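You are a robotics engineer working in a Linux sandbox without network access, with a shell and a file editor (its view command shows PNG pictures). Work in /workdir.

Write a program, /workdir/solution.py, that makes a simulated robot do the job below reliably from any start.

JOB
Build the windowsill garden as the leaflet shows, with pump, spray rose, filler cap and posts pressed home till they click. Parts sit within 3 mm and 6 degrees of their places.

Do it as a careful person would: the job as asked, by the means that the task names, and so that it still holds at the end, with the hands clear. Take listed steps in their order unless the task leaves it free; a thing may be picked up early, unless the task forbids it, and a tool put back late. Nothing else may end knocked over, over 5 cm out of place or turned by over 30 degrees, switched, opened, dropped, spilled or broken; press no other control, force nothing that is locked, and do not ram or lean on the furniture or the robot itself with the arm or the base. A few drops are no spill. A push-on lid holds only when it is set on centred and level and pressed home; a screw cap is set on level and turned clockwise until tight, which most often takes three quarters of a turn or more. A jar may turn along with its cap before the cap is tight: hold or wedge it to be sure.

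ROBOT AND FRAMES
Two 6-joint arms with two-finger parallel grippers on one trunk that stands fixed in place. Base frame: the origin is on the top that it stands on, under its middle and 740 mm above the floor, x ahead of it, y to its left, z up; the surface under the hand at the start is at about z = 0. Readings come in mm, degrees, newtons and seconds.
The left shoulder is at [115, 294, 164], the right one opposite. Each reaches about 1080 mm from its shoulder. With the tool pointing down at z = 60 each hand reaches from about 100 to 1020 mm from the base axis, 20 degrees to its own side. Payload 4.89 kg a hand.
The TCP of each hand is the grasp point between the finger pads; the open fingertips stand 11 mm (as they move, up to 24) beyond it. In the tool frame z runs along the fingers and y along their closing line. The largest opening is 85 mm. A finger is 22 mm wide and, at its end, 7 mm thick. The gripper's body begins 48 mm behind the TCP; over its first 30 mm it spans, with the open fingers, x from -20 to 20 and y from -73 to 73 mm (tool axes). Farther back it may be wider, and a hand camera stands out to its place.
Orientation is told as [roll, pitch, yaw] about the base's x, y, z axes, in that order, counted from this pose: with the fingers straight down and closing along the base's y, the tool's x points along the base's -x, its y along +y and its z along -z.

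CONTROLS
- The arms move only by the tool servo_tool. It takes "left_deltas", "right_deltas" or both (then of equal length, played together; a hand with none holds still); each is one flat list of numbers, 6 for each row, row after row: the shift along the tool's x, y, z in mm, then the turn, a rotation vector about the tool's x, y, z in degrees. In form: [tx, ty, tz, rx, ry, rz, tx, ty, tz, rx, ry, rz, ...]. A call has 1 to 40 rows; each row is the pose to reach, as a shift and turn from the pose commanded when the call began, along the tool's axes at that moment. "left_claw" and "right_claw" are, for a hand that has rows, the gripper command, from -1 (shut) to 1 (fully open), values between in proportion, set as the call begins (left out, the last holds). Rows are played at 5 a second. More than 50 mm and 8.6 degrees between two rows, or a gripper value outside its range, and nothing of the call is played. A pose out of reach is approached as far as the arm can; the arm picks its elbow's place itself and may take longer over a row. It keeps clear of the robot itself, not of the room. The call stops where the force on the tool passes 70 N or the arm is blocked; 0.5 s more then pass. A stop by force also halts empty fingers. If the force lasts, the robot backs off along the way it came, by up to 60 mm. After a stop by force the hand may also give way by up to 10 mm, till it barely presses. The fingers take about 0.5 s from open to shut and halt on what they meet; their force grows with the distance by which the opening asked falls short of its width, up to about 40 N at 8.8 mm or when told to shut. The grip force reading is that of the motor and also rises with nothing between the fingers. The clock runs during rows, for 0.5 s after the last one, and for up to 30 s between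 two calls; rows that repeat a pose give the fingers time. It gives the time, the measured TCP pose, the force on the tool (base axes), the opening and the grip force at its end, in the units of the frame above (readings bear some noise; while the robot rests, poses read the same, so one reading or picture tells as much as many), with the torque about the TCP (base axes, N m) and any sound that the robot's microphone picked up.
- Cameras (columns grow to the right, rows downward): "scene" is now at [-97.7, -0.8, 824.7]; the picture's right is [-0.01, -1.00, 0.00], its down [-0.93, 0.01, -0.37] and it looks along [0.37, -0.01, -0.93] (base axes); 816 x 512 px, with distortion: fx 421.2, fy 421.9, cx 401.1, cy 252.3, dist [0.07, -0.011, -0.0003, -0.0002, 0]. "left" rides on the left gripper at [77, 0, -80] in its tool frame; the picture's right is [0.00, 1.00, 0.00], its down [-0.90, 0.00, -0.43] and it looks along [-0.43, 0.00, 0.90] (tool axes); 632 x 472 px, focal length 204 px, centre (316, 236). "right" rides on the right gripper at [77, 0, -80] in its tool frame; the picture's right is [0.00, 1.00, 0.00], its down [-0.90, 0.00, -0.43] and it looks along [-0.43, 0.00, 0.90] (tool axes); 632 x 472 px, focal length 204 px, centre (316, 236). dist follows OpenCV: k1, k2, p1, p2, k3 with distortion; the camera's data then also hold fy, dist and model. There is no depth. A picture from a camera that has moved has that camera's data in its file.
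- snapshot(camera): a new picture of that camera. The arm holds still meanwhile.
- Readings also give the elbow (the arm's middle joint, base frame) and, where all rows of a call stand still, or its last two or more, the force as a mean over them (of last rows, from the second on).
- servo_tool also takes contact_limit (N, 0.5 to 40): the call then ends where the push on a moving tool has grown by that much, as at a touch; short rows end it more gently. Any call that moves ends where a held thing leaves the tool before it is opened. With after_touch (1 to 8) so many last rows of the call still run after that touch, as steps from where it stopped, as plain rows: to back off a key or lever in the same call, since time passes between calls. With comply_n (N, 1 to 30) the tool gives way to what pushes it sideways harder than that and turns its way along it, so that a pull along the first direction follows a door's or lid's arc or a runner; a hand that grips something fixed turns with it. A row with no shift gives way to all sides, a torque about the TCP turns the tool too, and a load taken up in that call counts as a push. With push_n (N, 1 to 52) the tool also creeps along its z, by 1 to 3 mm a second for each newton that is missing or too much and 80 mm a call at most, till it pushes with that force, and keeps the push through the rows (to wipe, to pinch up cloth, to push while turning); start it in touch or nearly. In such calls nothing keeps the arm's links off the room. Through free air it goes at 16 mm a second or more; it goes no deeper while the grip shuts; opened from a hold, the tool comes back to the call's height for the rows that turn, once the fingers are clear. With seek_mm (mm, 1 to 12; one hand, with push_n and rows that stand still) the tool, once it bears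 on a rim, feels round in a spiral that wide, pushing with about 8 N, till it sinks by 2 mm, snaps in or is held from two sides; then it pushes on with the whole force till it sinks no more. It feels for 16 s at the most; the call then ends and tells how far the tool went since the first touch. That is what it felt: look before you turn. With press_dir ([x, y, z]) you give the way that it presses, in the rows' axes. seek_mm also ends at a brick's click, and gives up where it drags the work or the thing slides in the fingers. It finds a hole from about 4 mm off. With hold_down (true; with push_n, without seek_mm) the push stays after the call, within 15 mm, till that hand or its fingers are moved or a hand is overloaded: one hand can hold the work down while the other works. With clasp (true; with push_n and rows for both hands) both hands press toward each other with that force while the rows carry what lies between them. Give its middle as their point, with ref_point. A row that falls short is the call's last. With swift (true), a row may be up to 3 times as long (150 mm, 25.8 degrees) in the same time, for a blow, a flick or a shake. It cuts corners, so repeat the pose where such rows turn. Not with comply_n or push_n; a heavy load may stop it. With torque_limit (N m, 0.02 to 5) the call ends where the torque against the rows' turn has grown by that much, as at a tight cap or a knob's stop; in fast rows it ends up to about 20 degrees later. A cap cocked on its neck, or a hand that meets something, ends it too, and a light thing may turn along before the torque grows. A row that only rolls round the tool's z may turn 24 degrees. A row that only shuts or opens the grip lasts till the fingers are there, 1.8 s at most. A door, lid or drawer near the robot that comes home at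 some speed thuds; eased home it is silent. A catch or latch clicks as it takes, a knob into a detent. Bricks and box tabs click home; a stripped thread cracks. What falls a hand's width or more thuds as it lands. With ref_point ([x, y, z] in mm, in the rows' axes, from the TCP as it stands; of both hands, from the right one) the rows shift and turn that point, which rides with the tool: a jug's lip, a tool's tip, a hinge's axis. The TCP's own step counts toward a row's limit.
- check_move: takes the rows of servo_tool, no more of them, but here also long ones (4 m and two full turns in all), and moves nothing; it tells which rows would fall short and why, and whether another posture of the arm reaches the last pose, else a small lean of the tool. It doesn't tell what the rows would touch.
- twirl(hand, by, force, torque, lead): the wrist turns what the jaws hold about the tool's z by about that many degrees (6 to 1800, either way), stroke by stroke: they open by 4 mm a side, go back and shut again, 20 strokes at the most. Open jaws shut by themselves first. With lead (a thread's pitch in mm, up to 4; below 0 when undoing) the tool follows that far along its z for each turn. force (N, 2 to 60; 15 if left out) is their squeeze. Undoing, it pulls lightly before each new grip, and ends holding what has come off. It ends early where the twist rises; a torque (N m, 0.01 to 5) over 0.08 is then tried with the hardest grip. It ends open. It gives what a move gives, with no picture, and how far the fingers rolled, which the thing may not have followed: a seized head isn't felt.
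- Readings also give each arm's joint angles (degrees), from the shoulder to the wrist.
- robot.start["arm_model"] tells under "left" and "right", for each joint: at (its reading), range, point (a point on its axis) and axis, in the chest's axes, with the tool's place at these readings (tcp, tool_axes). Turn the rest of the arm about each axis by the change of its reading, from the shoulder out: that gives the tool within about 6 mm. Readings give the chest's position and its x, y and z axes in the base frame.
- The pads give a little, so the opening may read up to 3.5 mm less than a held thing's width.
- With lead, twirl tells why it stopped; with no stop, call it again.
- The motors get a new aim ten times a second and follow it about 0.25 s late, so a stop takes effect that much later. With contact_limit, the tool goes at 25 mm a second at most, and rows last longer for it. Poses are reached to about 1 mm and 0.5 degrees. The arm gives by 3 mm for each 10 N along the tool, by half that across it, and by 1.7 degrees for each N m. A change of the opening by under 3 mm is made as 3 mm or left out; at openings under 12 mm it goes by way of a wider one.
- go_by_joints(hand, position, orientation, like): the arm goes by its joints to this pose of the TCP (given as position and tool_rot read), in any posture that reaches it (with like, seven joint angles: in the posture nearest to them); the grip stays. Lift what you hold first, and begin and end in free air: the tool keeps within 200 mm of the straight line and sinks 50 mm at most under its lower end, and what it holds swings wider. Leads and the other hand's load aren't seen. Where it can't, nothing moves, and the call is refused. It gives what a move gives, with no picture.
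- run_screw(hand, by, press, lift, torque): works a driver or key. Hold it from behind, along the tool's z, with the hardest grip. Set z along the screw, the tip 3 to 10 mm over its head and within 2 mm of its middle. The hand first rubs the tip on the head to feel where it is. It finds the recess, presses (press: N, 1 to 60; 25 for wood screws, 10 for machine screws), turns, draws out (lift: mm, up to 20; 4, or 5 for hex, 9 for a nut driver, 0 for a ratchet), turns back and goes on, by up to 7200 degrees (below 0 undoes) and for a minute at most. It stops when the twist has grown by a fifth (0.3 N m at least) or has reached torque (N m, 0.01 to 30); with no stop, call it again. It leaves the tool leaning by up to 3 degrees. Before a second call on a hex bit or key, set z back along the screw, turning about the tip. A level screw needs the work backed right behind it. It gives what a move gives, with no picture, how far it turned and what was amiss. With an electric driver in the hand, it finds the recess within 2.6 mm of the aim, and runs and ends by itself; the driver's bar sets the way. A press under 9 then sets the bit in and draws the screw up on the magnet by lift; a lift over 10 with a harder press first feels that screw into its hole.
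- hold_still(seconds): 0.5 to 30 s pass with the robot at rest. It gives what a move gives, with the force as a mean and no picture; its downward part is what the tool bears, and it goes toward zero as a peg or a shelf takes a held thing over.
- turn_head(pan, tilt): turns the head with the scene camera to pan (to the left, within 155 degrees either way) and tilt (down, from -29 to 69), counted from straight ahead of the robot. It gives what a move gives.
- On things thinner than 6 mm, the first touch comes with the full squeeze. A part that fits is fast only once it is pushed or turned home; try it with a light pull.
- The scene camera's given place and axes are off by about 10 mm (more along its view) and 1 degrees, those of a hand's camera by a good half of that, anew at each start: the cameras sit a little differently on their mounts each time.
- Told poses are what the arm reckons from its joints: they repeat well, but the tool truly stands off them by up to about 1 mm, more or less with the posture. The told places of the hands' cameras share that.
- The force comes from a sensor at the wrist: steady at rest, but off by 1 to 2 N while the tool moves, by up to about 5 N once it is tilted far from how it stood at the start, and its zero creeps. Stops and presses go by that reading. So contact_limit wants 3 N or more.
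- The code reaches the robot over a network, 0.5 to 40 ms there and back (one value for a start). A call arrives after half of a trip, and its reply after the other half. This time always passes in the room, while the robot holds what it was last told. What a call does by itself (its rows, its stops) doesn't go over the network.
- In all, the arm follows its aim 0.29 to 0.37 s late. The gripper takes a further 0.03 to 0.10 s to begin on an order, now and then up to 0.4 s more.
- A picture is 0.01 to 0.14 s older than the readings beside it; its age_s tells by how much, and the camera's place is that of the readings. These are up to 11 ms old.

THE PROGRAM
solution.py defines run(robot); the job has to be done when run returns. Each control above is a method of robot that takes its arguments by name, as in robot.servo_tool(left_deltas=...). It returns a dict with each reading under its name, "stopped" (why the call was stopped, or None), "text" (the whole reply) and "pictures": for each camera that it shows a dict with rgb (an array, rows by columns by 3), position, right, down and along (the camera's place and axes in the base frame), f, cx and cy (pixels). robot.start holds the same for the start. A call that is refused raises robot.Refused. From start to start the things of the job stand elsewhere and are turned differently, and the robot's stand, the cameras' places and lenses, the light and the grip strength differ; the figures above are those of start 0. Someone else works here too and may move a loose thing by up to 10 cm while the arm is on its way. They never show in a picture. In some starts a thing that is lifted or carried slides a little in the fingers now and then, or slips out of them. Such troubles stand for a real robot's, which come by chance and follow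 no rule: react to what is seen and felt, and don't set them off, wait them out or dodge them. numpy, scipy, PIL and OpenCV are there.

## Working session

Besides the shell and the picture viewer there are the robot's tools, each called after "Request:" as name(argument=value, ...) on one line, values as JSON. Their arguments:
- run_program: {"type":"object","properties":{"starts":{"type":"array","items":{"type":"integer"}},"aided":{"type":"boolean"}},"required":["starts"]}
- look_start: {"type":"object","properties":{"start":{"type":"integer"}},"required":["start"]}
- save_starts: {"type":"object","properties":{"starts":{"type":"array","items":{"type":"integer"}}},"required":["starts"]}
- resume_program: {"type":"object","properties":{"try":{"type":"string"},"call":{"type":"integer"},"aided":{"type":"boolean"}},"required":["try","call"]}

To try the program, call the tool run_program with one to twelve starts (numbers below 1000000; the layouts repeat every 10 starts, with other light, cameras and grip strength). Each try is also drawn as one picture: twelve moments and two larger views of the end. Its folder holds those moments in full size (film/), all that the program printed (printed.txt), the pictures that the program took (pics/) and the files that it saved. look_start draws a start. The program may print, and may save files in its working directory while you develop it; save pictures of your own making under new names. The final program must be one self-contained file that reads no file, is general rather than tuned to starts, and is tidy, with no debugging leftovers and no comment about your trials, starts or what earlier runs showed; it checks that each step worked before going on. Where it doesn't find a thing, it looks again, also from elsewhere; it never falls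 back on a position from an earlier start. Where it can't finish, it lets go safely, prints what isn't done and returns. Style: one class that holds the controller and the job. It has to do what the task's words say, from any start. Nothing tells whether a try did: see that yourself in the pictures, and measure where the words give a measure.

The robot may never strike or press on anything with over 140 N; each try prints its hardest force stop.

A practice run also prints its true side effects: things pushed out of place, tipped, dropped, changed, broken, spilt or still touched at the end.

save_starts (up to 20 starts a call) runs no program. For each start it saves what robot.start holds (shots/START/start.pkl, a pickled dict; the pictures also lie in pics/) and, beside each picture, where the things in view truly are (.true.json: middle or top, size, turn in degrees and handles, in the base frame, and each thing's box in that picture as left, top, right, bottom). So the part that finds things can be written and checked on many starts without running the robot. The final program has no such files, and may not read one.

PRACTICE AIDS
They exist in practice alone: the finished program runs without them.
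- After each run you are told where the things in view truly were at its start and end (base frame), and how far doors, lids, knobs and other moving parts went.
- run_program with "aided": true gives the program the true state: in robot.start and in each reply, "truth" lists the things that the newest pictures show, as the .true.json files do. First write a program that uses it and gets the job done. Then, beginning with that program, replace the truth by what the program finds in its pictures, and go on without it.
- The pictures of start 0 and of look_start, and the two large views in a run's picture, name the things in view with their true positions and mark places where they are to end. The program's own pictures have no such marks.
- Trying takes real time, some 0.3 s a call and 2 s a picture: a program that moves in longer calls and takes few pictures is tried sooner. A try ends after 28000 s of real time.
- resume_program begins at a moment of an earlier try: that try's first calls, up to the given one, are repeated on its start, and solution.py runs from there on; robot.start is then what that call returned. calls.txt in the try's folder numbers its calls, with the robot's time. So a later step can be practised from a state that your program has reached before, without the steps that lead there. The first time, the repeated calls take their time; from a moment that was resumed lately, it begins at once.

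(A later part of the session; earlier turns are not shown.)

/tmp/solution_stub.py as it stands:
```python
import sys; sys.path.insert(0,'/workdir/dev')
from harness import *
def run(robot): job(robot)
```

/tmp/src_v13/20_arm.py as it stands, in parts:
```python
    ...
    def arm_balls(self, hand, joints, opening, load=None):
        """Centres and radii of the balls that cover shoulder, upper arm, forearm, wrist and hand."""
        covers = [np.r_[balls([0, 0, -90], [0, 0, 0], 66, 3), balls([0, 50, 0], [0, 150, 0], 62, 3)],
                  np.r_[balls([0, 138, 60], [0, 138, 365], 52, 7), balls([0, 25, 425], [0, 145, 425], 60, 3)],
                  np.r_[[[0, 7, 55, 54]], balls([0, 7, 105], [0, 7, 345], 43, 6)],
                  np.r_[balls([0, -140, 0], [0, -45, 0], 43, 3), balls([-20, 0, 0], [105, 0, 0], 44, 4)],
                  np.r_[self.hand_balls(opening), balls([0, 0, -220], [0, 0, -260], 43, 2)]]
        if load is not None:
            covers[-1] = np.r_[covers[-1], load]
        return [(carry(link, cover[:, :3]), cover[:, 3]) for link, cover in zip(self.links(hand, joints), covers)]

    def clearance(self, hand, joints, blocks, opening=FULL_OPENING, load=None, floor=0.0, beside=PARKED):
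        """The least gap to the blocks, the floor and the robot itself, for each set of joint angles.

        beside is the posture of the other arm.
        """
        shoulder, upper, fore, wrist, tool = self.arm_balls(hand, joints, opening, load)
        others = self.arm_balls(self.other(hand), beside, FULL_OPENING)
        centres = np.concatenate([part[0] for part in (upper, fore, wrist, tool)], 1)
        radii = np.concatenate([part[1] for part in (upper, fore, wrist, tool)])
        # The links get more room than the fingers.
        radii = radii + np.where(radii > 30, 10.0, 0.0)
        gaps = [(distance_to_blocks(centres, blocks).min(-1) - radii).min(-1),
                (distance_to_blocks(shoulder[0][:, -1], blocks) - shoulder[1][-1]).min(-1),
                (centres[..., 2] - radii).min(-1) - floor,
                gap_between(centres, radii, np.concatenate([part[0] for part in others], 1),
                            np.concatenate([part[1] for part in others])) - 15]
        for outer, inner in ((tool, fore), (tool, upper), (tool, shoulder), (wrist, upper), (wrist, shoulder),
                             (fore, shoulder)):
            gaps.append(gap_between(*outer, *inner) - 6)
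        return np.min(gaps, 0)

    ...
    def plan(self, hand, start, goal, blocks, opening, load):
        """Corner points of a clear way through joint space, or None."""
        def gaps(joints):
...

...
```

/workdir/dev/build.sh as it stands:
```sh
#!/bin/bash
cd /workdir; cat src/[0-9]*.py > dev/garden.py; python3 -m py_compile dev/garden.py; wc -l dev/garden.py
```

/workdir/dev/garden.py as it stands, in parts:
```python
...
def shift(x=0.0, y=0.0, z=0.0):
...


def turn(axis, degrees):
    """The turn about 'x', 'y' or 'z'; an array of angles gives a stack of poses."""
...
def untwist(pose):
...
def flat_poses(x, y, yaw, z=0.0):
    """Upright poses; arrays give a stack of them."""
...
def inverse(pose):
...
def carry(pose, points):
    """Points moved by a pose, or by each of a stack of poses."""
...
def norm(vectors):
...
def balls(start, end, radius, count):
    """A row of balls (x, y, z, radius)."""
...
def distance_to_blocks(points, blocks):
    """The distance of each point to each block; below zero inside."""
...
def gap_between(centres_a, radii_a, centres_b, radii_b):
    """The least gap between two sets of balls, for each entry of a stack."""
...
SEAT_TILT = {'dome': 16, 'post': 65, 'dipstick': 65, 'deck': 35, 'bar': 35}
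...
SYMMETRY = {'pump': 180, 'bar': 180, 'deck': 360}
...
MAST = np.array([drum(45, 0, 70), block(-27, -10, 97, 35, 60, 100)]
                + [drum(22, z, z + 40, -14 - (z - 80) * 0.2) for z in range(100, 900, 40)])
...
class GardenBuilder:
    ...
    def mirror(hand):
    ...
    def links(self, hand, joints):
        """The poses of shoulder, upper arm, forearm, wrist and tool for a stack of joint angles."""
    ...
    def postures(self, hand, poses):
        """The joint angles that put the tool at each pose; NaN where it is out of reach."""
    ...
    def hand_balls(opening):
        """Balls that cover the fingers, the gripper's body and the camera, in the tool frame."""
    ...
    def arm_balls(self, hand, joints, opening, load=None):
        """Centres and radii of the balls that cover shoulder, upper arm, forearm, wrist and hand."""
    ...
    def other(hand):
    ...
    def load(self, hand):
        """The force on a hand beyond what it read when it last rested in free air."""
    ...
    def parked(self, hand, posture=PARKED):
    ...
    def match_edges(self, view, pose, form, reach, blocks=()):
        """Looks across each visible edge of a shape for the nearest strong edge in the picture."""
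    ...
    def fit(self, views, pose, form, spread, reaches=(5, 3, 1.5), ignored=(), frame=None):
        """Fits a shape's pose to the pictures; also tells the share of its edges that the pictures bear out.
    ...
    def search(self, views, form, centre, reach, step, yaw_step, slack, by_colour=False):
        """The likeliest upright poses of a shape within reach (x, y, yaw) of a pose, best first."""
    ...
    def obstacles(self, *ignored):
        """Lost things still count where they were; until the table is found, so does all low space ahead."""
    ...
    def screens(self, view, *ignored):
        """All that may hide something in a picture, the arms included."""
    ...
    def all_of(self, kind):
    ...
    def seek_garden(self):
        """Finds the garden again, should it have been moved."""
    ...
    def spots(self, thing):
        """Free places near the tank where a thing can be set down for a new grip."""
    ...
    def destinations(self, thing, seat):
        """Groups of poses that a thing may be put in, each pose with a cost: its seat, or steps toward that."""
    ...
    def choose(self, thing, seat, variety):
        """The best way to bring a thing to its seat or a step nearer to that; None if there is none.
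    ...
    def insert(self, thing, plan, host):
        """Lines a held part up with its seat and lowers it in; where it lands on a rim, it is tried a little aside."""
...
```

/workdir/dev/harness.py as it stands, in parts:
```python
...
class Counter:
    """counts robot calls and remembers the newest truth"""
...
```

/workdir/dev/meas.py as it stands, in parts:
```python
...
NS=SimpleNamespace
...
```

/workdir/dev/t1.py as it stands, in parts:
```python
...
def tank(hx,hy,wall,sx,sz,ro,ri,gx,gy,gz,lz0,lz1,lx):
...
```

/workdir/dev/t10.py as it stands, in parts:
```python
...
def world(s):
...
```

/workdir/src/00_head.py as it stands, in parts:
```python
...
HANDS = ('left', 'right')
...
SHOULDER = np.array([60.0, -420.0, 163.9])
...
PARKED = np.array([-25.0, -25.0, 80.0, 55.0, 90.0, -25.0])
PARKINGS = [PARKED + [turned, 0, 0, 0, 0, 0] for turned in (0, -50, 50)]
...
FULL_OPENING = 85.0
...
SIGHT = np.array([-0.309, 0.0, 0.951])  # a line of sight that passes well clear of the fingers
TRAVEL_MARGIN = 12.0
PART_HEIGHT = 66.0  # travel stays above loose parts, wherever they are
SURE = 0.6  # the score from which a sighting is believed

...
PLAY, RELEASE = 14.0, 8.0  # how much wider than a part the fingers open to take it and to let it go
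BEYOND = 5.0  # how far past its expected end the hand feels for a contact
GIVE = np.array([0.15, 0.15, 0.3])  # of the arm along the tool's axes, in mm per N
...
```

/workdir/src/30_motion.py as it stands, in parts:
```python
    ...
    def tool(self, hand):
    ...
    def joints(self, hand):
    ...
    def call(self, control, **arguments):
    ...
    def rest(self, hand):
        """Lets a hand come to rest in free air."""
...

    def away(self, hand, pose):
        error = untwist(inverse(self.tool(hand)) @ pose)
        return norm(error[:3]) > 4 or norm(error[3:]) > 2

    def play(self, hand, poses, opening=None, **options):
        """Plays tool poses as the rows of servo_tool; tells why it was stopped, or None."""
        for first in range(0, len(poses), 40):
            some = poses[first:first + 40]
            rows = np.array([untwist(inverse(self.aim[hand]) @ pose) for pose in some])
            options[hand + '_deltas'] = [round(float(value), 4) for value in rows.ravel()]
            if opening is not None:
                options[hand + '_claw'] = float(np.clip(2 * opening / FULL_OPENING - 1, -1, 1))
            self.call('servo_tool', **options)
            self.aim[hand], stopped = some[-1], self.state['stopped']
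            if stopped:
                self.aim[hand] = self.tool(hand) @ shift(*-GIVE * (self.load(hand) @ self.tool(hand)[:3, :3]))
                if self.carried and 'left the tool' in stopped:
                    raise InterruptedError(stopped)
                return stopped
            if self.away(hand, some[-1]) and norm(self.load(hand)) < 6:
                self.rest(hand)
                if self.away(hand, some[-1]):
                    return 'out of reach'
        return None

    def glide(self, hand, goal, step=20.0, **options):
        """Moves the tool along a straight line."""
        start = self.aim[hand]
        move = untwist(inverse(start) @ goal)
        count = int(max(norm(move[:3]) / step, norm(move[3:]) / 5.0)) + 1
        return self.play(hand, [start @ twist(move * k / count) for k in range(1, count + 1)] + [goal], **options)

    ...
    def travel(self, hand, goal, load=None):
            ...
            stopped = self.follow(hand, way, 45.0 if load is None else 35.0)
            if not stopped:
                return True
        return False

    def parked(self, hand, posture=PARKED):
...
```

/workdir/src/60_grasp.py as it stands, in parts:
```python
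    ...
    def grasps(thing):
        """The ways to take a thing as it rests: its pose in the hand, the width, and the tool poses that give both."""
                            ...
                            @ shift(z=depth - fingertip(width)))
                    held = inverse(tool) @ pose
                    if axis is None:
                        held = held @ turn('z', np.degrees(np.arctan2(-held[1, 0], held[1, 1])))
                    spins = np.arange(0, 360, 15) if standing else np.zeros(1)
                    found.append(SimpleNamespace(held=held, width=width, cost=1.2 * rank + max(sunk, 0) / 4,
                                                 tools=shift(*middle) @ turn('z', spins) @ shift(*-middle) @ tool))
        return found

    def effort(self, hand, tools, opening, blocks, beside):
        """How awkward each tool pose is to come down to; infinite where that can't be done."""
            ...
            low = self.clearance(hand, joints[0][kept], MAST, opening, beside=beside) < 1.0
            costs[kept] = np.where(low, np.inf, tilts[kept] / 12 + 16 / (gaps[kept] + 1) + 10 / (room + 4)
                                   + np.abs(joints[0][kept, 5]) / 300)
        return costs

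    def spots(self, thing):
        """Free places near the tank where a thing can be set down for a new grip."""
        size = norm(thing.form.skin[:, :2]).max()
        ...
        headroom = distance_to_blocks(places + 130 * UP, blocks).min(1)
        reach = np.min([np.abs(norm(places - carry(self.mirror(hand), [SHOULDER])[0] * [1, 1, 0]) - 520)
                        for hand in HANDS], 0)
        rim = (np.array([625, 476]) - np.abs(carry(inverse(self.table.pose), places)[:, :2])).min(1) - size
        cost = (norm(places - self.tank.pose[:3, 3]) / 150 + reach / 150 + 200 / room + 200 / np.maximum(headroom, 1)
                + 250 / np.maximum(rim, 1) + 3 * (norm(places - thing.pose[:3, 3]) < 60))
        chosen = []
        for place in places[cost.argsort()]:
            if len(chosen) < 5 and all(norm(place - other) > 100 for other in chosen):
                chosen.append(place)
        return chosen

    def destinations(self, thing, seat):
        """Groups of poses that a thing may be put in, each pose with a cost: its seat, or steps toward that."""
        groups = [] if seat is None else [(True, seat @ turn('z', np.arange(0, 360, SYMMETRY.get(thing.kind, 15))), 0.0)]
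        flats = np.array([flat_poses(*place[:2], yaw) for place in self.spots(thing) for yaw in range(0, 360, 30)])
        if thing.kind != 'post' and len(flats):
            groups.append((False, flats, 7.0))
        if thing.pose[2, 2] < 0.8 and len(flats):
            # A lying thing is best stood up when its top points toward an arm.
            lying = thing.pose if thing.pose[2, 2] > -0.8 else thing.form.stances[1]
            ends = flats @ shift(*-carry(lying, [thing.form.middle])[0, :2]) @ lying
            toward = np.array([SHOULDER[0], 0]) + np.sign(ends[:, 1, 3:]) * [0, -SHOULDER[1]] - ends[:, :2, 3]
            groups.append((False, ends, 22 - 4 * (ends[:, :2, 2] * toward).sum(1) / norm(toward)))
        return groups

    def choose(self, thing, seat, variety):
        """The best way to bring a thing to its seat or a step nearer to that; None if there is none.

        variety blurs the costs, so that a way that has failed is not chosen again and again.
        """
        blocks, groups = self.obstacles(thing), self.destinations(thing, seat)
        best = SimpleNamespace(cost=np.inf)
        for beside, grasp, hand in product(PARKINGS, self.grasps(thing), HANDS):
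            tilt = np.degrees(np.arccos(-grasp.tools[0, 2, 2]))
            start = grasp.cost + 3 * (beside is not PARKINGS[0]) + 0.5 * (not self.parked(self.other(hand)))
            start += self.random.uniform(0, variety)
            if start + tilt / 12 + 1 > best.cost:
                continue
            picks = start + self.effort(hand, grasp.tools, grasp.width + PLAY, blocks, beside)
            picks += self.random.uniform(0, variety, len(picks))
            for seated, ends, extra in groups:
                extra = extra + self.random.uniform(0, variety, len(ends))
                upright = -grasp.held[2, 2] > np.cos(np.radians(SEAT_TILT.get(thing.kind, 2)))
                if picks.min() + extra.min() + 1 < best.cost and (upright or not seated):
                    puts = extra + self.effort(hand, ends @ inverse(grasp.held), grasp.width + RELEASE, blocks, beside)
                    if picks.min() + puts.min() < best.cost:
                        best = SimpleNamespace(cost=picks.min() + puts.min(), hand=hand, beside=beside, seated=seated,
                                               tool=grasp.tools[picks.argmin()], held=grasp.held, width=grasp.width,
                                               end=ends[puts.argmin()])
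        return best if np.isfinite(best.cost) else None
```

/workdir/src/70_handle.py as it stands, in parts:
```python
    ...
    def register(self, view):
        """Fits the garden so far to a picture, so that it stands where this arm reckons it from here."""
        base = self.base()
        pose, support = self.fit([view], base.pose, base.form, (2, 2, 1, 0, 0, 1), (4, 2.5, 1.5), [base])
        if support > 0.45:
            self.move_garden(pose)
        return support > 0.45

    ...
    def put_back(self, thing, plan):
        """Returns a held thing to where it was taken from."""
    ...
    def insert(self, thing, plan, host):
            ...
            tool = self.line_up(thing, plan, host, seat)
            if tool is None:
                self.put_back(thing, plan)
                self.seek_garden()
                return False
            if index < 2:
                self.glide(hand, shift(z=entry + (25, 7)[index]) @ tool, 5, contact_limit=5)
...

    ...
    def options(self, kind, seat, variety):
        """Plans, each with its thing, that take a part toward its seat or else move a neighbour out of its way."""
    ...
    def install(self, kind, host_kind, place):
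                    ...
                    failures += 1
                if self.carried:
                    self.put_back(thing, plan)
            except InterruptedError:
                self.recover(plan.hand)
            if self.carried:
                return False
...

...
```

```bash
cd /workdir && cp /tmp/solution_stub.py solution.py && cat > /tmp/a.py <<'EOF'
import pickle,re,numpy as np
np.set_printoptions(suppress=True,linewidth=200)
O=pickle.load(open('runs/016_start0/cm.pkl','rb'))
import collections
print(collections.Counter(re.sub(r'[\d.]+','N',o['text'])[:260] for o in O).most_common(5))
for mode,key in enumerate(('own','oth','mast')):
    ok=[];bad=[]
    for o in O:
        if o['mode']!=mode: continue
        m=o[key].min(); idx=int(o[key].argmin())
        last=re.search(r'\b%d\b'%o['n'],o['text'].split('(')[0]) and ('short' in o['text'] or 'meet' in o['text'])
        (bad if 'meet' in o['text'] else ok).append((round(m),idx))
    print(key,'ok',len(ok),sorted(ok)[:25]); print('  bad',len(bad),sorted(bad)[::-1][:40])
EOF
python3 /tmp/a.py
```

```text
[('every row is in reach', 270), ("right hand would fall short: row N (row N: the arm would meet the robot's body; short by N mm and N degrees; another posture of the arm reaches the last pose)", 12), ('right hand would fall short: row N, N, N, N, N, N, N (row N: joint N at its end (N is at the shoulder); short by N mm and N degrees; another posture of the arm reaches the last pose)', 8), ('right hand would fall short: row N, N (row N: joint N at its end (N is at the shoulder); short by N mm and N degrees; another posture of the arm reaches the last pose)', 7), ('right hand would fall short: row N, N, N (row N: joint N at its end (N is at the shoulder); short by N mm and N degrees; another posture of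 the arm reaches the last pose)', 7)]
own ok 117 [(2, 2), (10, 2), (17, 0), (17, 2), (18, 2), (20, 2), (21, 2), (21, 2), (22, 2), (24, 2), (25, 2), (26, 2), (27, 2), (28, 2), (28, 2), (28, 2), (29, 2), (29, 2), (30, 0), (30, 2), (32, 2), (34, 0), (34, 1), (34, 2), (35, 2)]
  bad 23 [(74, 0), (51, 2), (45, 2), (44, 2), (33, 2), (31, 2), (30, 2), (29, 2), (22, 2), (20, 2), (20, 2), (20, 1), (20, 1), (17, 2), (17, 2), (15, 2), (15, 2), (8, 2), (7, 2), (6, 2), (5, 2), (5, 2), (2, 1)]
oth ok 119 [(3, 16), (4, 15), (4, 16), (5, 15), (6, 16), (7, 15), (10, 15), (11, 16), (13, 15), (14, 15), (15, 10), (15, 15), (17, 13), (17, 15), (17, 19), (18, 15), (18, 16), (19, 15), (19, 16), (20, 11), (21, 15), (22, 15), (22, 15), (22, 19), (23, 15)]
  bad 21 [(47, 16), (29, 15), (23, 15), (16, 16), (15, 15), (13, 15), (13, 15), (12, 15), (12, 15), (11, 15), (10, 15), (10, 15), (9, 16), (8, 16), (6, 16), (5, 16), (5, 15), (4, 10), (3, 19), (2, 15), (1, 15)]
mast ok 122 [(1, 3), (2, 2), (2, 3), (2, 3), (2, 3), (2, 3), (4, 2), (4, 3), (4, 3), (4, 3), (6, 3), (6, 3), (7, 3), (8, 3), (10, 3), (10, 3), (11, 3), (11, 3), (12, 3), (12, 3), (14, 1), (14, 2), (14, 3), (15, 3), (16, 2)]
  bad 18 [(60, 2), (56, 3), (54, 2), (45, 3), (45, 3), (34, 1), (33, 3), (28, 3), (21, 1), (17, 3), (17, 3), (17, 1), (12, 3), (8, 1), (7, 1), (4, 3), (3, 3), (2, 2)]
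```

```bash
cd /workdir && cat > /tmp/a.py <<'EOF'
import sys; sys.path.insert(0,'dev')
from meas import *
import re,collections
np.set_printoptions(suppress=True,linewidth=200)
O=pickle.load(open('runs/016_start0/cm.pkl','rb'))
st=pickle.load(open('shots/0/start.pkl','rb')); g=GardenBuilder(NS(start=st))
C=collections.defaultdict(list)
for o in O:
    m=re.search(r'short: row ([\d, ]+).*?\(row (\d+): (.*?); short by ([\d.]+)',o['text'])
    if not m: o['bad']=[]; continue
    rows=[int(x) for x in m[1].replace(',',' ').split()]; o['bad']=rows; o['why']=m[3]
    C[m[3][:32]].append((o['J'][rows[0]-1].round(),o['J'][int(m[2])-1].round(),float(m[4]),o))
for k,v in C.items():
    print(k,len(v))
    if 'joint' in k:
        for a in v[:5]: print('   ',a[0],a[1],a[2])
def detail(q,o):
    B=g.arm_balls('right',q,85); Ot=g.arm_balls('left',o,85); r=[]
    for i in(2,3,4):
        for j,b in enumerate(B[:i-1]+Ot):
            D=norm(B[i][0][0][:,None]-b[0][0][None])-B[i][1][:,None]-b[1]; a_,b_=np.unravel_index(D.argmin(),D.shape)
            r.append((round(D.min()),i,int(a_),('own%d'%j if j<i-1 else 'oth%d'%(j-i+1)),int(b_)))
        D=distance_to_blocks(B[i][0][0],MAST)-B[i][1][:,None]; a_,b_=np.unravel_index(D.argmin(),D.shape); r.append((round(D.min()),i,int(a_),'mast',int(b_)))
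    return sorted(r)[0]
for k,v in C.items():
    if 'meet' in k: print(k,sorted([detail(a[0],a[3]['o']) for a in v])[::-1][:22])
print(np.c_[np.arange(27),np.r_[g.hand_balls(85)][:27]][[9,10,11,21,22,23,24,25,26]].round(), len(g.hand_balls(85)))
EOF
python3 /tmp/a.py
```

```text
joint 6 at its end (1 is at the  85
    [  78.  -28.  126.  100.   91. -113.] [  78.  -28.  126.  100.   91. -113.] 13.0
    [  69.  -11.  128.  122.   99. -116.] [  69.  -11.  128.  122.   99. -116.] 5.0
    [  42.  -34.  119.   52.   82. -144.] [  42.  -34.  119.   52.   82. -144.] 3.0
    [ 93. -39.  93.  73. 106. -92.] [ 93. -39.  93.  73. 106. -92.] 9.0
    [ 94. -42. 135.  86.  73. -89.] [ 94. -42. 135.  86.  73. -89.] 10.0
the arm would meet the other arm 21
the arm would meet the robot's b 41
the arm can't take that pose fro 1
joint 1 at its end (1 is at the  1
    [-128.  -57.  141.   98.  125.   52.] [-128.  -57.  141.   98.  125.   52.] 17.0
joint 3 at its end (1 is at the  1
    [  51.   57.   40.  111.   96. -131.] [  51.   57.   40.  111.   96. -131.] 52.0
the arm would meet the other arm [(49, 4, 10, 'oth1', 9), (31, 4, 15, 'oth0', 5), (25, 4, 9, 'oth0', 5), (24, 4, 22, 'oth0', 5), (23, 4, 0, 'oth0', 5), (20, 4, 22, 'oth1', 1), (19, 4, 14, 'oth0', 4), (18, 4, 14, 'oth0', 5), (16, 4, 9, 'oth0', 4), (14, 4, 0, 'oth1', 5), (13, 4, 27, 'oth1', 0), (12, 4, 14, 'oth0', 5), (11, 4, 25, 'oth0', 5), (10, 4, 0, 'oth1', 1), (9, 4, 28, 'oth1', 5), (9, 4, 28, 'oth1', 3), (5, 4, 31, 'oth4', 21), (5, 4, 10, 'oth0', 5), (5, 3, 3, 'oth0', 5), (4, 4, 28, 'oth0', 5), (-1, 4, 9, 'oth0', 4)]
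the arm would meet the robot's b [(75, 4, 27, 'own2', 5), (73, 4, 28, 'mast', 7), (63, 4, 12, 'own0', 4), (63, 4, 9, 'own0', 4), (61, 4, 21, 'own0', 4), (53, 4, 2, 'own0', 4), (49, 4, 21, 'own0', 4), (49, 4, 21, 'own0', 2), (44, 2, 5, 'mast', 13), (43, 3, 0, 'mast', 9), (34, 4, 18, 'mast', 13), (31, 4, 21, 'mast', 7), (30, 4, 14, 'own0', 5), (29, 4, 12, 'mast', 1), (26, 4, 15, 'own0', 4), (26, 4, 14, 'own0', 4), (24, 4, 18, 'mast', 5), (24, 4, 12, 'own1', 0), (23, 4, 9, 'own0', 5), (22, 4, 13, 'own1', 1), (22, 4, 9, 'own0', 5), (21, 2, 6, 'mast', 12)]
[[   9.    0.   58.  -43.   16.]
 [  10.    0.   52.  -72.   21.]
 [  11.    0.   18.  -72.   24.]
 [  21.    0.  -58.  -43.   16.]
 [  22.    0.  -52.  -72.   21.]
 [  23.    0.  -18.  -72.   24.]
 [  24.    0.    0. -115.   42.]
 [  25.    0.    0. -150.   42.]
 [  26.    0.    0. -185.   42.]] 30
```

```bash
cd /workdir && cat >> /tmp/a.py <<'EOF'
print('-----')
aim=g.links('right',O[0]['o'])[-1][0]
def wrapped(o):
    R=np.array([untwist(inverse(aim)@p)[3:] for p in g.links('right',o['J'])[-1]]); j=np.flatnonzero(norm(np.diff(R,axis=0))>180)
    return j[0]+2 if len(j) else 0
print([(wrapped(a[3]),a[3]['bad'][0]) for a in C['joint 6 at its end (1 is at the '][:14]], 'wrapped ok',sum(wrapped(o)>0 for o in O if not o['bad']))
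for k,v in C.items():
    if 'meet' in k: print(k,sorted([detail(a[0],a[3]['o']) for a in v if not wrapped(a[3])])[::-1][:18])
EOF
python3 /tmp/a.py | sed -n '/-----/,$p'
```

```text
-----
[(np.int64(12), 12), (np.int64(34), 34), (np.int64(29), 29), (np.int64(10), 10), (np.int64(26), 26), (np.int64(28), 27), (np.int64(33), 33), (np.int64(31), 31), (np.int64(17), 17), (np.int64(29), 29), (np.int64(30), 30), (np.int64(33), 33), (np.int64(26), 26), (np.int64(26), 26)] wrapped ok 0
the arm would meet the other arm [(49, 4, 10, 'oth1', 9), (25, 4, 9, 'oth0', 5), (24, 4, 22, 'oth0', 5), (19, 4, 14, 'oth0', 4), (18, 4, 14, 'oth0', 5), (16, 4, 9, 'oth0', 4), (14, 4, 0, 'oth1', 5), (13, 4, 27, 'oth1', 0), (12, 4, 14, 'oth0', 5), (11, 4, 25, 'oth0', 5), (10, 4, 0, 'oth1', 1), (9, 4, 28, 'oth1', 5), (9, 4, 28, 'oth1', 3), (5, 4, 31, 'oth4', 21), (5, 4, 10, 'oth0', 5), (5, 3, 3, 'oth0', 5), (4, 4, 28, 'oth0', 5), (-1, 4, 9, 'oth0', 4)]
the arm would meet the robot's b [(30, 4, 14, 'own0', 5), (26, 4, 15, 'own0', 4), (26, 4, 14, 'own0', 4), (24, 4, 12, 'own1', 0), (23, 4, 9, 'own0', 5), (22, 4, 13, 'own1', 1), (22, 4, 9, 'own0', 5), (21, 2, 6, 'mast', 12), (20, 4, 18, 'own0', 5), (20, 4, 14, 'own1', 1), (20, 4, 14, 'own0', 4), (19, 4, 14, 'own0', 4), (18, 4, 21, 'own0', 3), (18, 4, 12, 'mast', 1), (17, 4, 15, 'own0', 4), (14, 4, 14, 'own0', 4), (14, 3, 0, 'mast', 11), (14, 3, 0, 'mast', 8)]
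```

```bash
cd /workdir && python3 - <<'EOF'
import re
def sub(path,old,new):
    s=open(path).read(); assert s.count(old)==1,(path,old,s.count(old)); open(path,'w').write(s.replace(old,new))
sub('src/20_arm.py','balls([0, 50, 0], [0, 150, 0], 62, 3)','balls([0, 50, 0], [0, 160, 0], 62, 3)')
sub('src/20_arm.py','balls([0, 25, 425], [0, 145, 425], 60, 3)','balls([0, 25, 425], [0, 165, 425], 60, 3)')
sub('src/20_arm.py','np.concatenate([part[1] for part in others])) - 15]','np.concatenate([part[1] for part in others])) - 25]')
sub('src/20_arm.py','gaps.append(gap_between(*outer, *inner) - 6)','gaps.append(gap_between(*outer, *inner) - (18 if outer is tool else 6))')
s=open('src/30_motion.py').read()
a=s.index('    def away('); b=s.index('    def glide(')
s=s[:a]+'''    def play(self, hand, poses, opening=None, **options):
        """Plays tool poses as the rows of servo_tool; tells why it was stopped, or None."""
        if opening is not None:
            options[hand + '_claw'] = float(np.clip(2 * opening / FULL_OPENING - 1, -1, 1))
        while len(poses):
            rows = np.array([untwist(inverse(self.aim[hand]) @ pose) for pose in poses[:40]])
            # Near half a turn the rotation vectors of the rows jump apart, so a new call begins there.
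            count = 1 + np.append(norm(np.diff(rows[:, 3:], axis=0)) > 8.3, True).argmax()
            options[hand + '_deltas'] = [round(float(value), 4) for value in rows[:count].ravel()]
            self.call('servo_tool', **options)
            self.aim[hand], poses, stopped = poses[count - 1], poses[count:], self.state['stopped']
            if stopped:
                self.aim[hand] = self.tool(hand) @ shift(*-GIVE * (self.load(hand) @ self.tool(hand)[:3, :3]))
                if self.carried and 'left the tool' in stopped:
                    raise InterruptedError(stopped)
                return stopped
            if OUT_OF_REACH in self.state['text']:
                self.rest(hand)
                return OUT_OF_REACH
        return None

'''+s[b:]
s=s.replace('''            if not stopped:
                return True
        return False
''','''            if stopped != OUT_OF_REACH:
                return stopped is None
        return False
''')
open('src/30_motion.py','w').write(s)
sub('src/00_head.py',"TRAVEL_MARGIN = 12.0\n","TRAVEL_MARGIN = 12.0\nOUT_OF_REACH = 'out of reach'\n")
sub('src/70_handle.py','''        """Fits the garden so far to a picture, so that it stands where this arm reckons it from here."""
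        base = self.base()
        pose, support = self.fit([view], base.pose, base.form, (2, 2, 1, 0, 0, 1), (4, 2.5, 1.5), [base])
        if support > 0.45:
''','''        """Sets the garden where this arm reckons it by a picture; False if the picture shows that it is not there."""
        base = self.base()
        if len(self.match_edges(view, base.pose, base.form, 1, self.screens(view, base)).edges) < 25:
            return True
        pose, support = self.fit([view], base.pose, base.form, (2, 2, 1, 0, 0, 1), (4, 2.5, 1.5), [base])
        if support > 0.45:
''')
sub('src/70_handle.py','''            if tool is None:
                self.put_back(thing, plan)
                self.seek_garden()
                return False
''','''            if tool is None:
                return False
''')
sub('src/70_handle.py','''                if self.carried:
                    self.put_back(thing, plan)
''','''                if self.carried:
                    self.put_back(thing, plan)
                    if plan.seated and not self.carried:
                        self.seek_garden()
''')
# grasps: no canonical spin
sub('src/60_grasp.py','''                    held = inverse(tool) @ pose
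                    if axis is None:
                        held = held @ turn('z', np.degrees(np.arctan2(-held[1, 0], held[1, 1])))
                    spins = np.arange(0, 360, 15) if standing else np.zeros(1)
                    found.append(SimpleNamespace(held=held, width=width, cost=1.2 * rank + max(sunk, 0) / 4,
''','''                    spins = np.arange(0, 360, 15) if standing else np.zeros(1)
                    found.append(SimpleNamespace(held=inverse(tool) @ pose, width=width, cost=1.2 * rank + max(sunk, 0) / 4,
''')
sub('src/60_grasp.py','''            costs[kept] = np.where(low, np.inf, tilts[kept] / 12 + 16 / (gaps[kept] + 1) + 10 / (room + 4)
                                   + np.abs(joints[0][kept, 5]) / 300)
''','''            body = self.clearance(hand, joints[0][kept], MAST, opening, floor=-np.inf, beside=beside)
            costs[kept] = np.where(low, np.inf, tilts[kept] / 12 + 16 / (gaps[kept] + 1) + 10 / (room + 4)
                                   + 30 / (body + 4) + np.abs(joints[0][kept, 5]) / 300
                                   + np.maximum(joints[0][kept, 0] - 70, 0) / 8)
''')
sub('src/60_grasp.py','''        if thing.pose[2, 2] < 0.8 and len(flats):
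            # A lying thing is best stood up when its top points toward an arm.
            lying = thing.pose if thing.pose[2, 2] > -0.8 else thing.form.stances[1]
            ends = flats @ shift(*-carry(lying, [thing.form.middle])[0, :2]) @ lying
            toward = np.array([SHOULDER[0], 0]) + np.sign(ends[:, 1, 3:]) * [0, -SHOULDER[1]] - ends[:, :2, 3]
            groups.append((False, ends, 22 - 4 * (ends[:, :2, 2] * toward).sum(1) / norm(toward)))
        return groups
''','''        if thing.pose[2, 2] < 0.8 and len(flats):
            lying = thing.pose if abs(thing.pose[2, 2]) < 0.8 else thing.form.stances[1]
            ends = flats @ shift(*-carry(lying, [thing.form.middle])[0, :2]) @ lying
            onward = np.concatenate([ends for _, ends, _ in groups])
            groups.append((False, ends, 8 + np.minimum(self.righting(thing, ends, onward), 40)))
        return groups

    def righting(self, thing, starts, ends):
        """For each of some lying poses, how awkward it is to take a thing from there to one of the ends."""
        costs, blocks = np.full(len(starts), np.inf), self.obstacles(thing)
        for grasp, hand in product(self.grasps(SimpleNamespace(kind=thing.kind, form=thing.form, pose=starts[0])), HANDS):
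            put = self.effort(hand, ends @ inverse(grasp.held), grasp.width + RELEASE, blocks, PARKED).min()
            if np.isfinite(put):
                picks = self.effort(hand, starts @ inverse(grasp.held), grasp.width + PLAY, blocks, PARKED)
                costs = np.minimum(costs, grasp.cost + picks + put)
        return costs
''')
EOF
dev/build.sh; cat dev/t2[12].py | head -40; ls dev/*.py | xargs grep -l "choose("
```

```text
1651 dev/garden.py
from meas import *
ims=[]
for run in sys.argv[1:]:
    g,V=loadrun(run,'state0.pkl',only=lambda v:v.index<40); n=pickle.load(open(run_dir(run)+'/state0.pkl','rb'))['call']; V=[v for v in V if v.call<=n]
    ims.append(ortho(g,V,g.table.pose,(-625,625),(-476,476),2.0))
    P=g.free_places(5,6); f=SHAPES['cap']; h=g.hints(V,f,np.eye(4),P); print(run,h.max(),P[h.argmax()],[(round(s,2),k,p[:2,3].round()) for s,k,p in g.sightings(V,'cap',P,f.stances[:1])])
sheet(ims,2)
from meas import *
out=[];tr=[]
for run in ('014_start22','014_start26','014_start21'):
  g,V=loadrun(run,'state0.pkl',only=lambda v:v.index<28); f=SHAPES['dome']; P=g.free_places(20,30)
  for v in V[18:23]:
    Q=P[norm(P-g.camera(v)[:3,3])<300]
    for p in Q[g.random.permutation(len(Q))[:6]]:
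        if g.witnesses([v],shift(*p),f): out.append(g.settle([v],shift(*p),f)[1])
print(len(out),np.percentile(out,[10,50,90,100]).round(2))
dev/garden.py
dev/t10.py
```

```bash
cd /workdir && sed -i 's/            onward = np.concatenate(\[ends for _, ends, _ in groups\])\n//' src/60_grasp.py && python3 - <<'EOF'
s=open('/workdir/src/60_grasp.py').read()
s=s.replace("            onward = np.concatenate([ends for _, ends, _ in groups])\n","").replace("self.righting(thing, ends, onward)","self.righting(thing, ends, groups[-1][1])")
open('/workdir/src/60_grasp.py','w').write(s)
EOF
dev/build.sh; cat dev/t10.py; tail -15 dev/meas.py
```

```text
1650 dev/garden.py
from meas import *
import harness,time
def world(s):
    d=pickle.load(open(f'world{s}.pkl','rb')); g=GardenBuilder(NS(start=d['state'])); harness.restore(g,d); return g
if __name__=='__main__':
  for s in map(int,sys.argv[1:]):
    g=world(s); out=[]; t0=time.time()
    for kind,host,P in STEPS:
        seat=g.tank.pose@shift(*P)
        for k in range(4):
            L=sorted([t for t in g.all_of(kind) if t.seat is None],key=lambda t:norm(t.pose[:2,3]-[60,0])); c=None
            for t in L:
                c=g.choose(t,seat)
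                if c: break
                out.append(f'NONE-{kind}{t.pose[:2,3].round()}')
            if not c: L[0].pose=seat; L[0].seat=seat; break
            tl=np.degrees(np.arccos(-c.tool[2,2]))
            out.append(f"{kind[:3]}{'' if c.seated else '>'}{c.hand[0].upper()}{c.cost:.0f}"+(f't{tl:.0f}' if tl>1 else '')+('' if c.beside[0]==PARKED[0] else f'p{c.beside[0]:.0f}'))
            t.pose=c.end
            if c.seated: t.seat=seat; break
    print(s,*out,f'{time.time()-t0:.0f}s',flush=True)
        acc+=g.sample(v.rgb,px)*w[...,None]; W+=w
    return ((acc/np.maximum(W,1e-12)[...,None]/255)**0.8*255).astype(np.uint8)[:,:,::-1].copy()
import glob
def run_dir(r): return r if '/' in str(r) else sorted(glob.glob(f'/workdir/runs/{r}*'))[0]
def loadrun(r,state='state.pkl',only=None):
    import harness
    r=run_dir(r); V=[]; f=open(r+'/views.seq','rb'); P=sorted([p for p in glob.glob(r+'/pics/*.png') if '/000_' not in p],key=lambda p:int(p.split('/')[-1].split('_')[0]))
    while True:
        try: d=pickle.load(f)
        except EOFError: break
        v=NS(**d)
        if only is None or only(v): v.rgb=cv2.imread(P[len(V)])[:,:,::-1].copy()
        V.append(v)
    d=pickle.load(open(r+'/'+state,'rb')); g=GardenBuilder(NS(start=d['state'])); harness.restore(g,d)
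    return g,V
```

```bash
cd /workdir/dev && export OMP_NUM_THREADS=1 && sed -i 's/g.choose(t,seat)/g.choose(t,seat,0)/' t10.py && (python3 t10.py 0 1 2 3 4 > o1 2>&1 & python3 t10.py 5 6 7 8 9 > o2 2>&1; wait; cat o1 o2)
```

```text
0 pum>L20t30 pumL4 rosR3 decR3 capL5 dipR6 basL8 basL6 basL5 basL5 podR8p25 podR5 podR5 podR5 domR5 domL6 domR3 domR7p25 posR3 posR2 barR6 6s
1 pum>R23 pum>R18t30 pumR3 rosR3 decR3 capR4 dipR5 basR5 basR5 basR5 bas>R11t15 basR5 podR5 pod>L16t42 podR4 pod>R14t30 podR5 pod>R17t42 podR5 domR3 domR3 domL4 domR3 posR2 posR2 barL9p25 8s
2 pum>L19t62 pumL4 rosL4 decR3 capL4 dipL6 basR8p25 basR8 basR5 basL5 podR4 podR5 podR5 podL5 domL7t15 domL4 domR7 domR5 posR2 posR2 barR6 6s
3 pum>R18t52 pumR3 ros>R12t15 rosR3 decR3 capR4 dipR5 basR5 basR5 basL5 bas>R16t42 basL5 podR4 podR5 pod>R11t15 podR4 pod>R14t30 podL5 domR4 domR3 domR3 domL3 posR2 posR2 barR5 8s
4 pum>L23t42 pumR3 ros>R12t15 rosR3 decR3 capL5 dipL7 basL7 basR5 basL6 basL6 podR8p25 podL5 podL6 podL5 domR4 domR6p25 domR4 domL12t15p-75 posR2 posR2 barL13t15p-75 7s
5 pum>L24 pum>L19t52 pumL4 rosL3 decR2 capR4 dipR7 basR6 basR5 basL5 basL5 podR4 podR5 podL5 pod>L13t15 podR5 domR3 domL4 domR3 domL3 posR2 posR2 barR5 6s
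6 pum>R44t30 pum>L25t52 pum>R21t15p-75 pumR9p-75 rosL4 decR3 capL5 dipL7 basR8p25 basR5 basR5 basL5 podR5 podL5 podL5 podL5 domL7 domR12t15 domR4 domR9t15 posR3 posR3 barR8 9s
7 pum>R23 pum>L19t62 pumL4 rosL3 decR3 capL4 dipR6 basR5 basR5 basR5 bas>R15t30 basR5 podR5 pod>R11t15 podR4 pod>L12t15 podL5 pod>R16t42 podL5 domR3 domR2 domL3 domR3 posR2 posR2 barR5 8s
8 pum>R24 pum>R19t42 pumR3 rosR3 decL4 capL4 dipR5 basR5 basR5 basR5 basL6 podR4 podR5 podR5 podL6 domR4 domL4 domR10 dom>R18t30 domR3 posR3 posR3 barR10 8s
9 pum>R25t15 pum>L19t62 pumR3 rosR3 decR3 capR4 dipR5 basR5 basL5 basL5 bas>L15t30 basR5 podR4 pod>R14t30 podR4 pod>L12t15 podL5 pod>L19t52 podL5 domR4 domR3 dom>R17t30 domR2 domR3 posR2 posR2 barR3 9s
```

```bash
cd /workdir/dev && export OMP_NUM_THREADS=1 && cat > /tmp/a.py <<'EOF'
import sys; sys.path.insert(0,'/workdir/dev')
from t10 import *
g=world(6); print('tank',untwist(g.tank.pose).round()); t=g.all_of('pump')[0]; seat=g.tank.pose@shift(0,0,6)
for k in range(4):
    print(untwist(t.pose).round(), [p[:2].round() for p in g.spots(t)])
    G_=g.destinations(t,seat); print(' lying costs',np.sort(G_[-1][2])[:5].round() if len(G_)>2 else None)
    c=g.choose(t,seat,0); print('  ',c.hand,round(c.cost),g.postures(c.hand,c.tool).round(),g.postures(c.hand,c.end@inverse(c.held)).round()); t.pose=c.end
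EOF
python3 /tmp/a.py
```

```text
tank [ 252.   92.    0.   -0.   -0. -142.]
[221. 353.  16.  76. -57. -57.] [array([-21., 275.]), array([-322.,  140.]), array([-203.,  183.]), array([-133.,  289.]), array([-308.,  253.])]
 lying costs [24. 24. 24. 25. 26.]
   right 44 [[  62.   60.   46.   83.   69. -138.]] [[121.  48.  67.  94. 111. 138.]]
[-335.  144.   16.   75.   59.   59.] [array([-21., 275.]), array([-266.,  134.]), array([-171.,  208.]), array([-95., 370.]), array([-403.,  178.])]
 lying costs [24. 24. 25. 25. 26.]
   left 25 [[ 98.  20. 144. 157.  38. -99.]] [[ 80.  -5. 147. 104.  96.  -8.]]
[-21. 275.   0.   0.   0. 180.] [array([ 67., 293.]), array([-322.,  140.]), array([-70., 338.]), array([-203.,  183.]), array([-84., 226.])]
 lying costs None
   right 21 [[ 91.  40.  84. 124. 105. -89.]] [[ 85.  33.  96. 128.  75.  85.]]
[-84. 226.   0.   0.   0.   0.] [array([-21., 275.]), array([-322.,  140.]), array([-203.,  183.]), array([-133.,  289.]), array([-308.,  253.])]
 lying costs None
   right 9 [[ 91.  34.  94. 128.  90. -89.]] [[ 55.  21. 114. 135.  90.  17.]]
```

```bash
cd /workdir && python3 - <<'EOF'
def sub(path,old,new):
    s=open(path).read(); assert s.count(old)==1,(path,old,s.count(old)); open(path,'w').write(s.replace(old,new))
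sub('src/60_grasp.py','''        """Free places near the tank where a thing can be set down for a new grip."""''','''        """Upright poses at free places near the tank where a thing can be set down for a new grip, with their costs."""''')
sub('src/60_grasp.py','''        reach = np.min([np.abs(norm(places - carry(self.mirror(hand), [SHOULDER])[0] * [1, 1, 0]) - 520)
                        for hand in HANDS], 0)
''','')
sub('src/60_grasp.py','''/ 150 + reach / 150 + 200 / room + 200 / np.maximum(headroom, 1)
                + 250 / np.maximum(rim, 1) + 3 * (norm(places - thing.pose[:3, 3]) < 60))
        chosen = []
        for place in places[cost.argsort()]:
            if len(chosen) < 5 and all(norm(place - other) > 100 for other in chosen):
                chosen.append(place)
        return chosen
''','''/ 300 + 100 / room + 100 / np.maximum(headroom, 1)
                + 250 / np.maximum(rim, 1) + 3 * (norm(places - thing.pose[:3, 3]) < 60))
        chosen = []
        for index in cost.argsort():
            if len(chosen) < 14 and (norm(places[chosen] - places[index]) > 100).all():
                chosen.append(index)
        chosen, yaws = (axis.ravel() for axis in np.meshgrid(chosen, np.arange(0, 360, 30)))
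        return flat_poses(*places[chosen, :2].T, yaws), cost[chosen] - cost.min()
''')
sub('src/60_grasp.py','''        flats = np.array([flat_poses(*place[:2], yaw) for place in self.spots(thing) for yaw in range(0, 360, 30)])
        if thing.kind != 'post' and len(flats):
            groups.append((False, flats, 7.0))
        if thing.pose[2, 2] < 0.8 and len(flats):
''','''        flats, costs = self.spots(thing)
        if thing.kind != 'post':
            groups.append((False, flats, 7 + costs))
        if thing.pose[2, 2] < 0.8:
''')
sub('src/60_grasp.py','8 + np.minimum(self.righting','8 + costs + np.minimum(self.righting')
EOF
dev/build.sh; cd dev; export OMP_NUM_THREADS=1; (python3 t10.py 0 1 2 3 4 > o1 2>&1 & python3 t10.py 5 6 7 8 9 > o2 2>&1; wait; cat o1 o2 | sed -E 's/ (bas|pod|dom|pos|cap|dip|dec|ros)[LR][0-9]( |$)/ /g; s/ (bas|pod|dom|pos|cap|dip|dec|ros)[LR][0-9]( |$)/ /g')
```

```text
1649 dev/garden.py
0 pum>L20t30 pumL4 dipR6 basL5 podR8p25 domR5 domR7p25 barR6 6s
1 pum>R23 pum>R18t30 pumL5 dipR5 bas>R11t15 pod>L16t42 pod>R14t30 pod>R17t42 domL4 barL9p25 11s
2 pum>L19t62 pumL5 dipL6 basR8p25 podR4 domL7t15 posR2 barR6 7s
3 pum>R18t52 pumR3 ros>R12t15 dipR5 bas>R16t42 pod>R11t15 pod>R14t30 domR3 barR5 11s
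4 pum>L23t42 pumL7 ros>R12t15 dipL7 basL6 podR8p25 domR4 domR6p25 domL12t15p-75 barL13t15p-75 8s
5 pum>L25 pum>R20t42 pum>L14t15 pumR3 dipR7 basL5 pod>L13t15 domR3 barR5 9s
6 pum>R31p25 pum>L20t30 pum>L15t15 pumL5 dipL7 basR8p25 podR5 domL7 domR12t15 domR9t15 barR8 9s
7 pum>L23 pum>L19t42 pumL4 dipR6 bas>R14t30 pod>R11t15 pod>L12t15 pod>R16t42 domL3 barR5 9s
8 pum>R24 pum>R19t30 pumR3 dipR5 basL6 podL6 domR10 dom>R18t30 barR10 10s
9 pum>R25t15 pum>L19t30 pumR3 dipR5 bas>L15t30 pod>R14t30 pod>L12t15 pod>L19t52 dom>R17t30 posR2 barR3 12s
```

```bash
cd /workdir && python3 - <<'EOF'
s=open('src/60_grasp.py').read()
a=s.index('    def destinations(')
s=s[:a]+'''    def destinations(self, thing, seat):
        """Sets of poses that a thing may be put in, with their costs: its seat, then the steps that lead there."""
        goal = None
        if seat is not None:
            ends = seat @ turn('z', np.arange(0, 360, SYMMETRY.get(thing.kind, 15)))
            goal = SimpleNamespace(seated=True, ends=ends, costs=np.zeros(len(ends)))
            yield goal
        flats, costs = self.spots(thing)
        steps = [flats] * (thing.kind != 'post')
        if thing.pose[2, 2] < 0.8:
            lying = thing.pose if thing.pose[2, 2] > -0.8 else thing.form.stances[1]
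            steps.append(flats @ shift(*-carry(lying, [thing.form.middle])[0, :2]) @ lying)
        for ends in steps:
            onward = self.onward(thing, ends, goal) if goal else np.zeros(len(ends))
            if ends is flats and thing.form.round:
                onward = np.tile(onward.reshape(SPOT_TURNS, -1).min(0), SPOT_TURNS)
            goal = SimpleNamespace(seated=False, ends=ends, costs=RELAY + costs + onward)
            yield goal

    def putting(self, thing, grasp, hand, goal, blocks, beside):
        """What it costs to put a thing that is held in this way into each pose of a set."""
        if goal.seated and -grasp.held[2, 2] < np.cos(np.radians(SEAT_TILT.get(thing.kind, 2))):
            return np.full(len(goal.ends), np.inf)
        return goal.costs + self.effort(hand, goal.ends @ inverse(grasp.held), grasp.width + RELEASE, blocks, beside)

    def onward(self, thing, starts, goal):
        """For each of some resting poses, what it costs to take a thing from there to a set of poses."""
        costs, blocks = np.full(len(starts), goal.costs.min() + 40), self.obstacles(thing)
        for grasp, hand in product(self.grasps(SimpleNamespace(kind=thing.kind, form=thing.form, pose=starts[0])), HANDS):
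            put = self.putting(thing, grasp, hand, goal, blocks, PARKED).min()
            if np.isfinite(put):
                picks = self.effort(hand, starts @ inverse(grasp.held), grasp.width + PLAY, blocks, PARKED)
                costs = np.minimum(costs, grasp.cost + picks + put)
        return costs

    def choose(self, thing, seat, variety):
        """The best way to bring a thing to its seat or a step nearer to that; None if there is none.

        variety blurs the costs, so that a way that has failed is not chosen again and again.
        """
        blocks, best = self.obstacles(thing), SimpleNamespace(cost=np.inf)
        for goal in self.destinations(thing, seat):
            for beside, grasp, hand in product(PARKINGS, self.grasps(thing), HANDS):
                start = grasp.cost + 3 * (beside is not PARKINGS[0]) + 0.5 * (not self.parked(self.other(hand)))
                start += self.random.uniform(0, variety)
                if start + goal.costs.min() + np.degrees(np.arccos(-grasp.tools[0, 2, 2])) / 12 + 1 > best.cost:
                    continue
                picks = start + self.effort(hand, grasp.tools, grasp.width + PLAY, blocks, beside)
                picks += self.random.uniform(0, variety, len(picks))
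                if picks.min() + goal.costs.min() + 1 < best.cost:
                    puts = self.putting(thing, grasp, hand, goal, blocks, beside)
                    puts += self.random.uniform(0, variety, len(puts))
                    if picks.min() + puts.min() < best.cost:
                        best = SimpleNamespace(cost=picks.min() + puts.min(), hand=hand, beside=beside,
                                               seated=goal.seated, tool=grasp.tools[picks.argmin()], held=grasp.held,
                                               width=grasp.width, end=goal.ends[puts.argmin()])
            if best.cost < 2 * RELAY + 4:
                break
        return best if np.isfinite(best.cost) else None
'''
s=s.replace('np.meshgrid(chosen, np.arange(0, 360, 30))','np.meshgrid(chosen, np.arange(SPOT_TURNS) * 360 / SPOT_TURNS)')
open('src/60_grasp.py','w').write(s)
s=open('src/00_head.py').read()
s=s.replace("BEYOND = 5.0","RELAY = 5.0  # the cost of setting a part down for a new grip\nSPOT_TURNS = 12\nBEYOND = 5.0")
open('src/00_head.py','w').write(s)
EOF
dev/build.sh; cd dev; export OMP_NUM_THREADS=1; (python3 t10.py 0 1 2 3 4 > o1 2>&1 & python3 t10.py 5 6 7 8 9 > o2 2>&1; wait; cat o1 o2 | sed -E 's/ (bas|pod|dom|pos|cap|dip|dec|ros)[LR][0-9]( |$)/ /g; s/ (bas|pod|dom|pos|cap|dip|dec|ros)[LR][0-9]( |$)/ /g')
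```

```text
1663 dev/garden.py
0 pum>L22t30 pumL4 dipR6 basL5 podR8p25 domR5 domR7p25 barR6 7s
1 pum>R28 pum>R19t30 pumR3 dipR5 bas>R14t15 pod>L19t42 pod>R16t30 pod>R19t42 domL4 barL9p25 15s
2 pum>L22t62 pumL4 dipL6 basR8p25 podR4 domL7t15 posR2 barR6 7s
3 pum>R19t52 pumR3 ros>R12t15 dipR5 bas>R19t42 pod>R14t15 pod>R16t30 domR3 barR5 13s
4 pum>L24t42 pumR3 ros>R13t15 dipL7 basL6 podR8p25 domR4 domR6p25 domL12t15p-75 barL13t15p-75 7s
5 pum>L31 pum>L21t52 pumR3 dipR7 basL5 pod>L16t15 domR3 barR5 10s
6 pum>R38p25 pum>L23t30 pumL4 dipL7 basR8p25 podR5 domL7 domR12t15 domR9t15 barR8 9s
7 pum>L28 pum>L20t42 pumR3 dipR6 bas>R17t30 pod>R14t15 pod>L14t15 pod>R19t42 domL3 barR5 13s
8 pum>R29 pum>R20t30 pumR3 dipR5 basL6 podL6 domR10 dom>R19t30 barR10 13s
9 pum>R31t15 pum>L20t30 pumR3 dipR5 bas>L18t30 pod>R17t30 pod>L14t15 pod>L21t52 dom>R17t30 posR2 barR3 15s
```

```bash
cd /workdir
cat solution.py
```

```text
import sys; sys.path.insert(0,'/workdir/dev')
from harness import *
def run(robot): job(robot)
```

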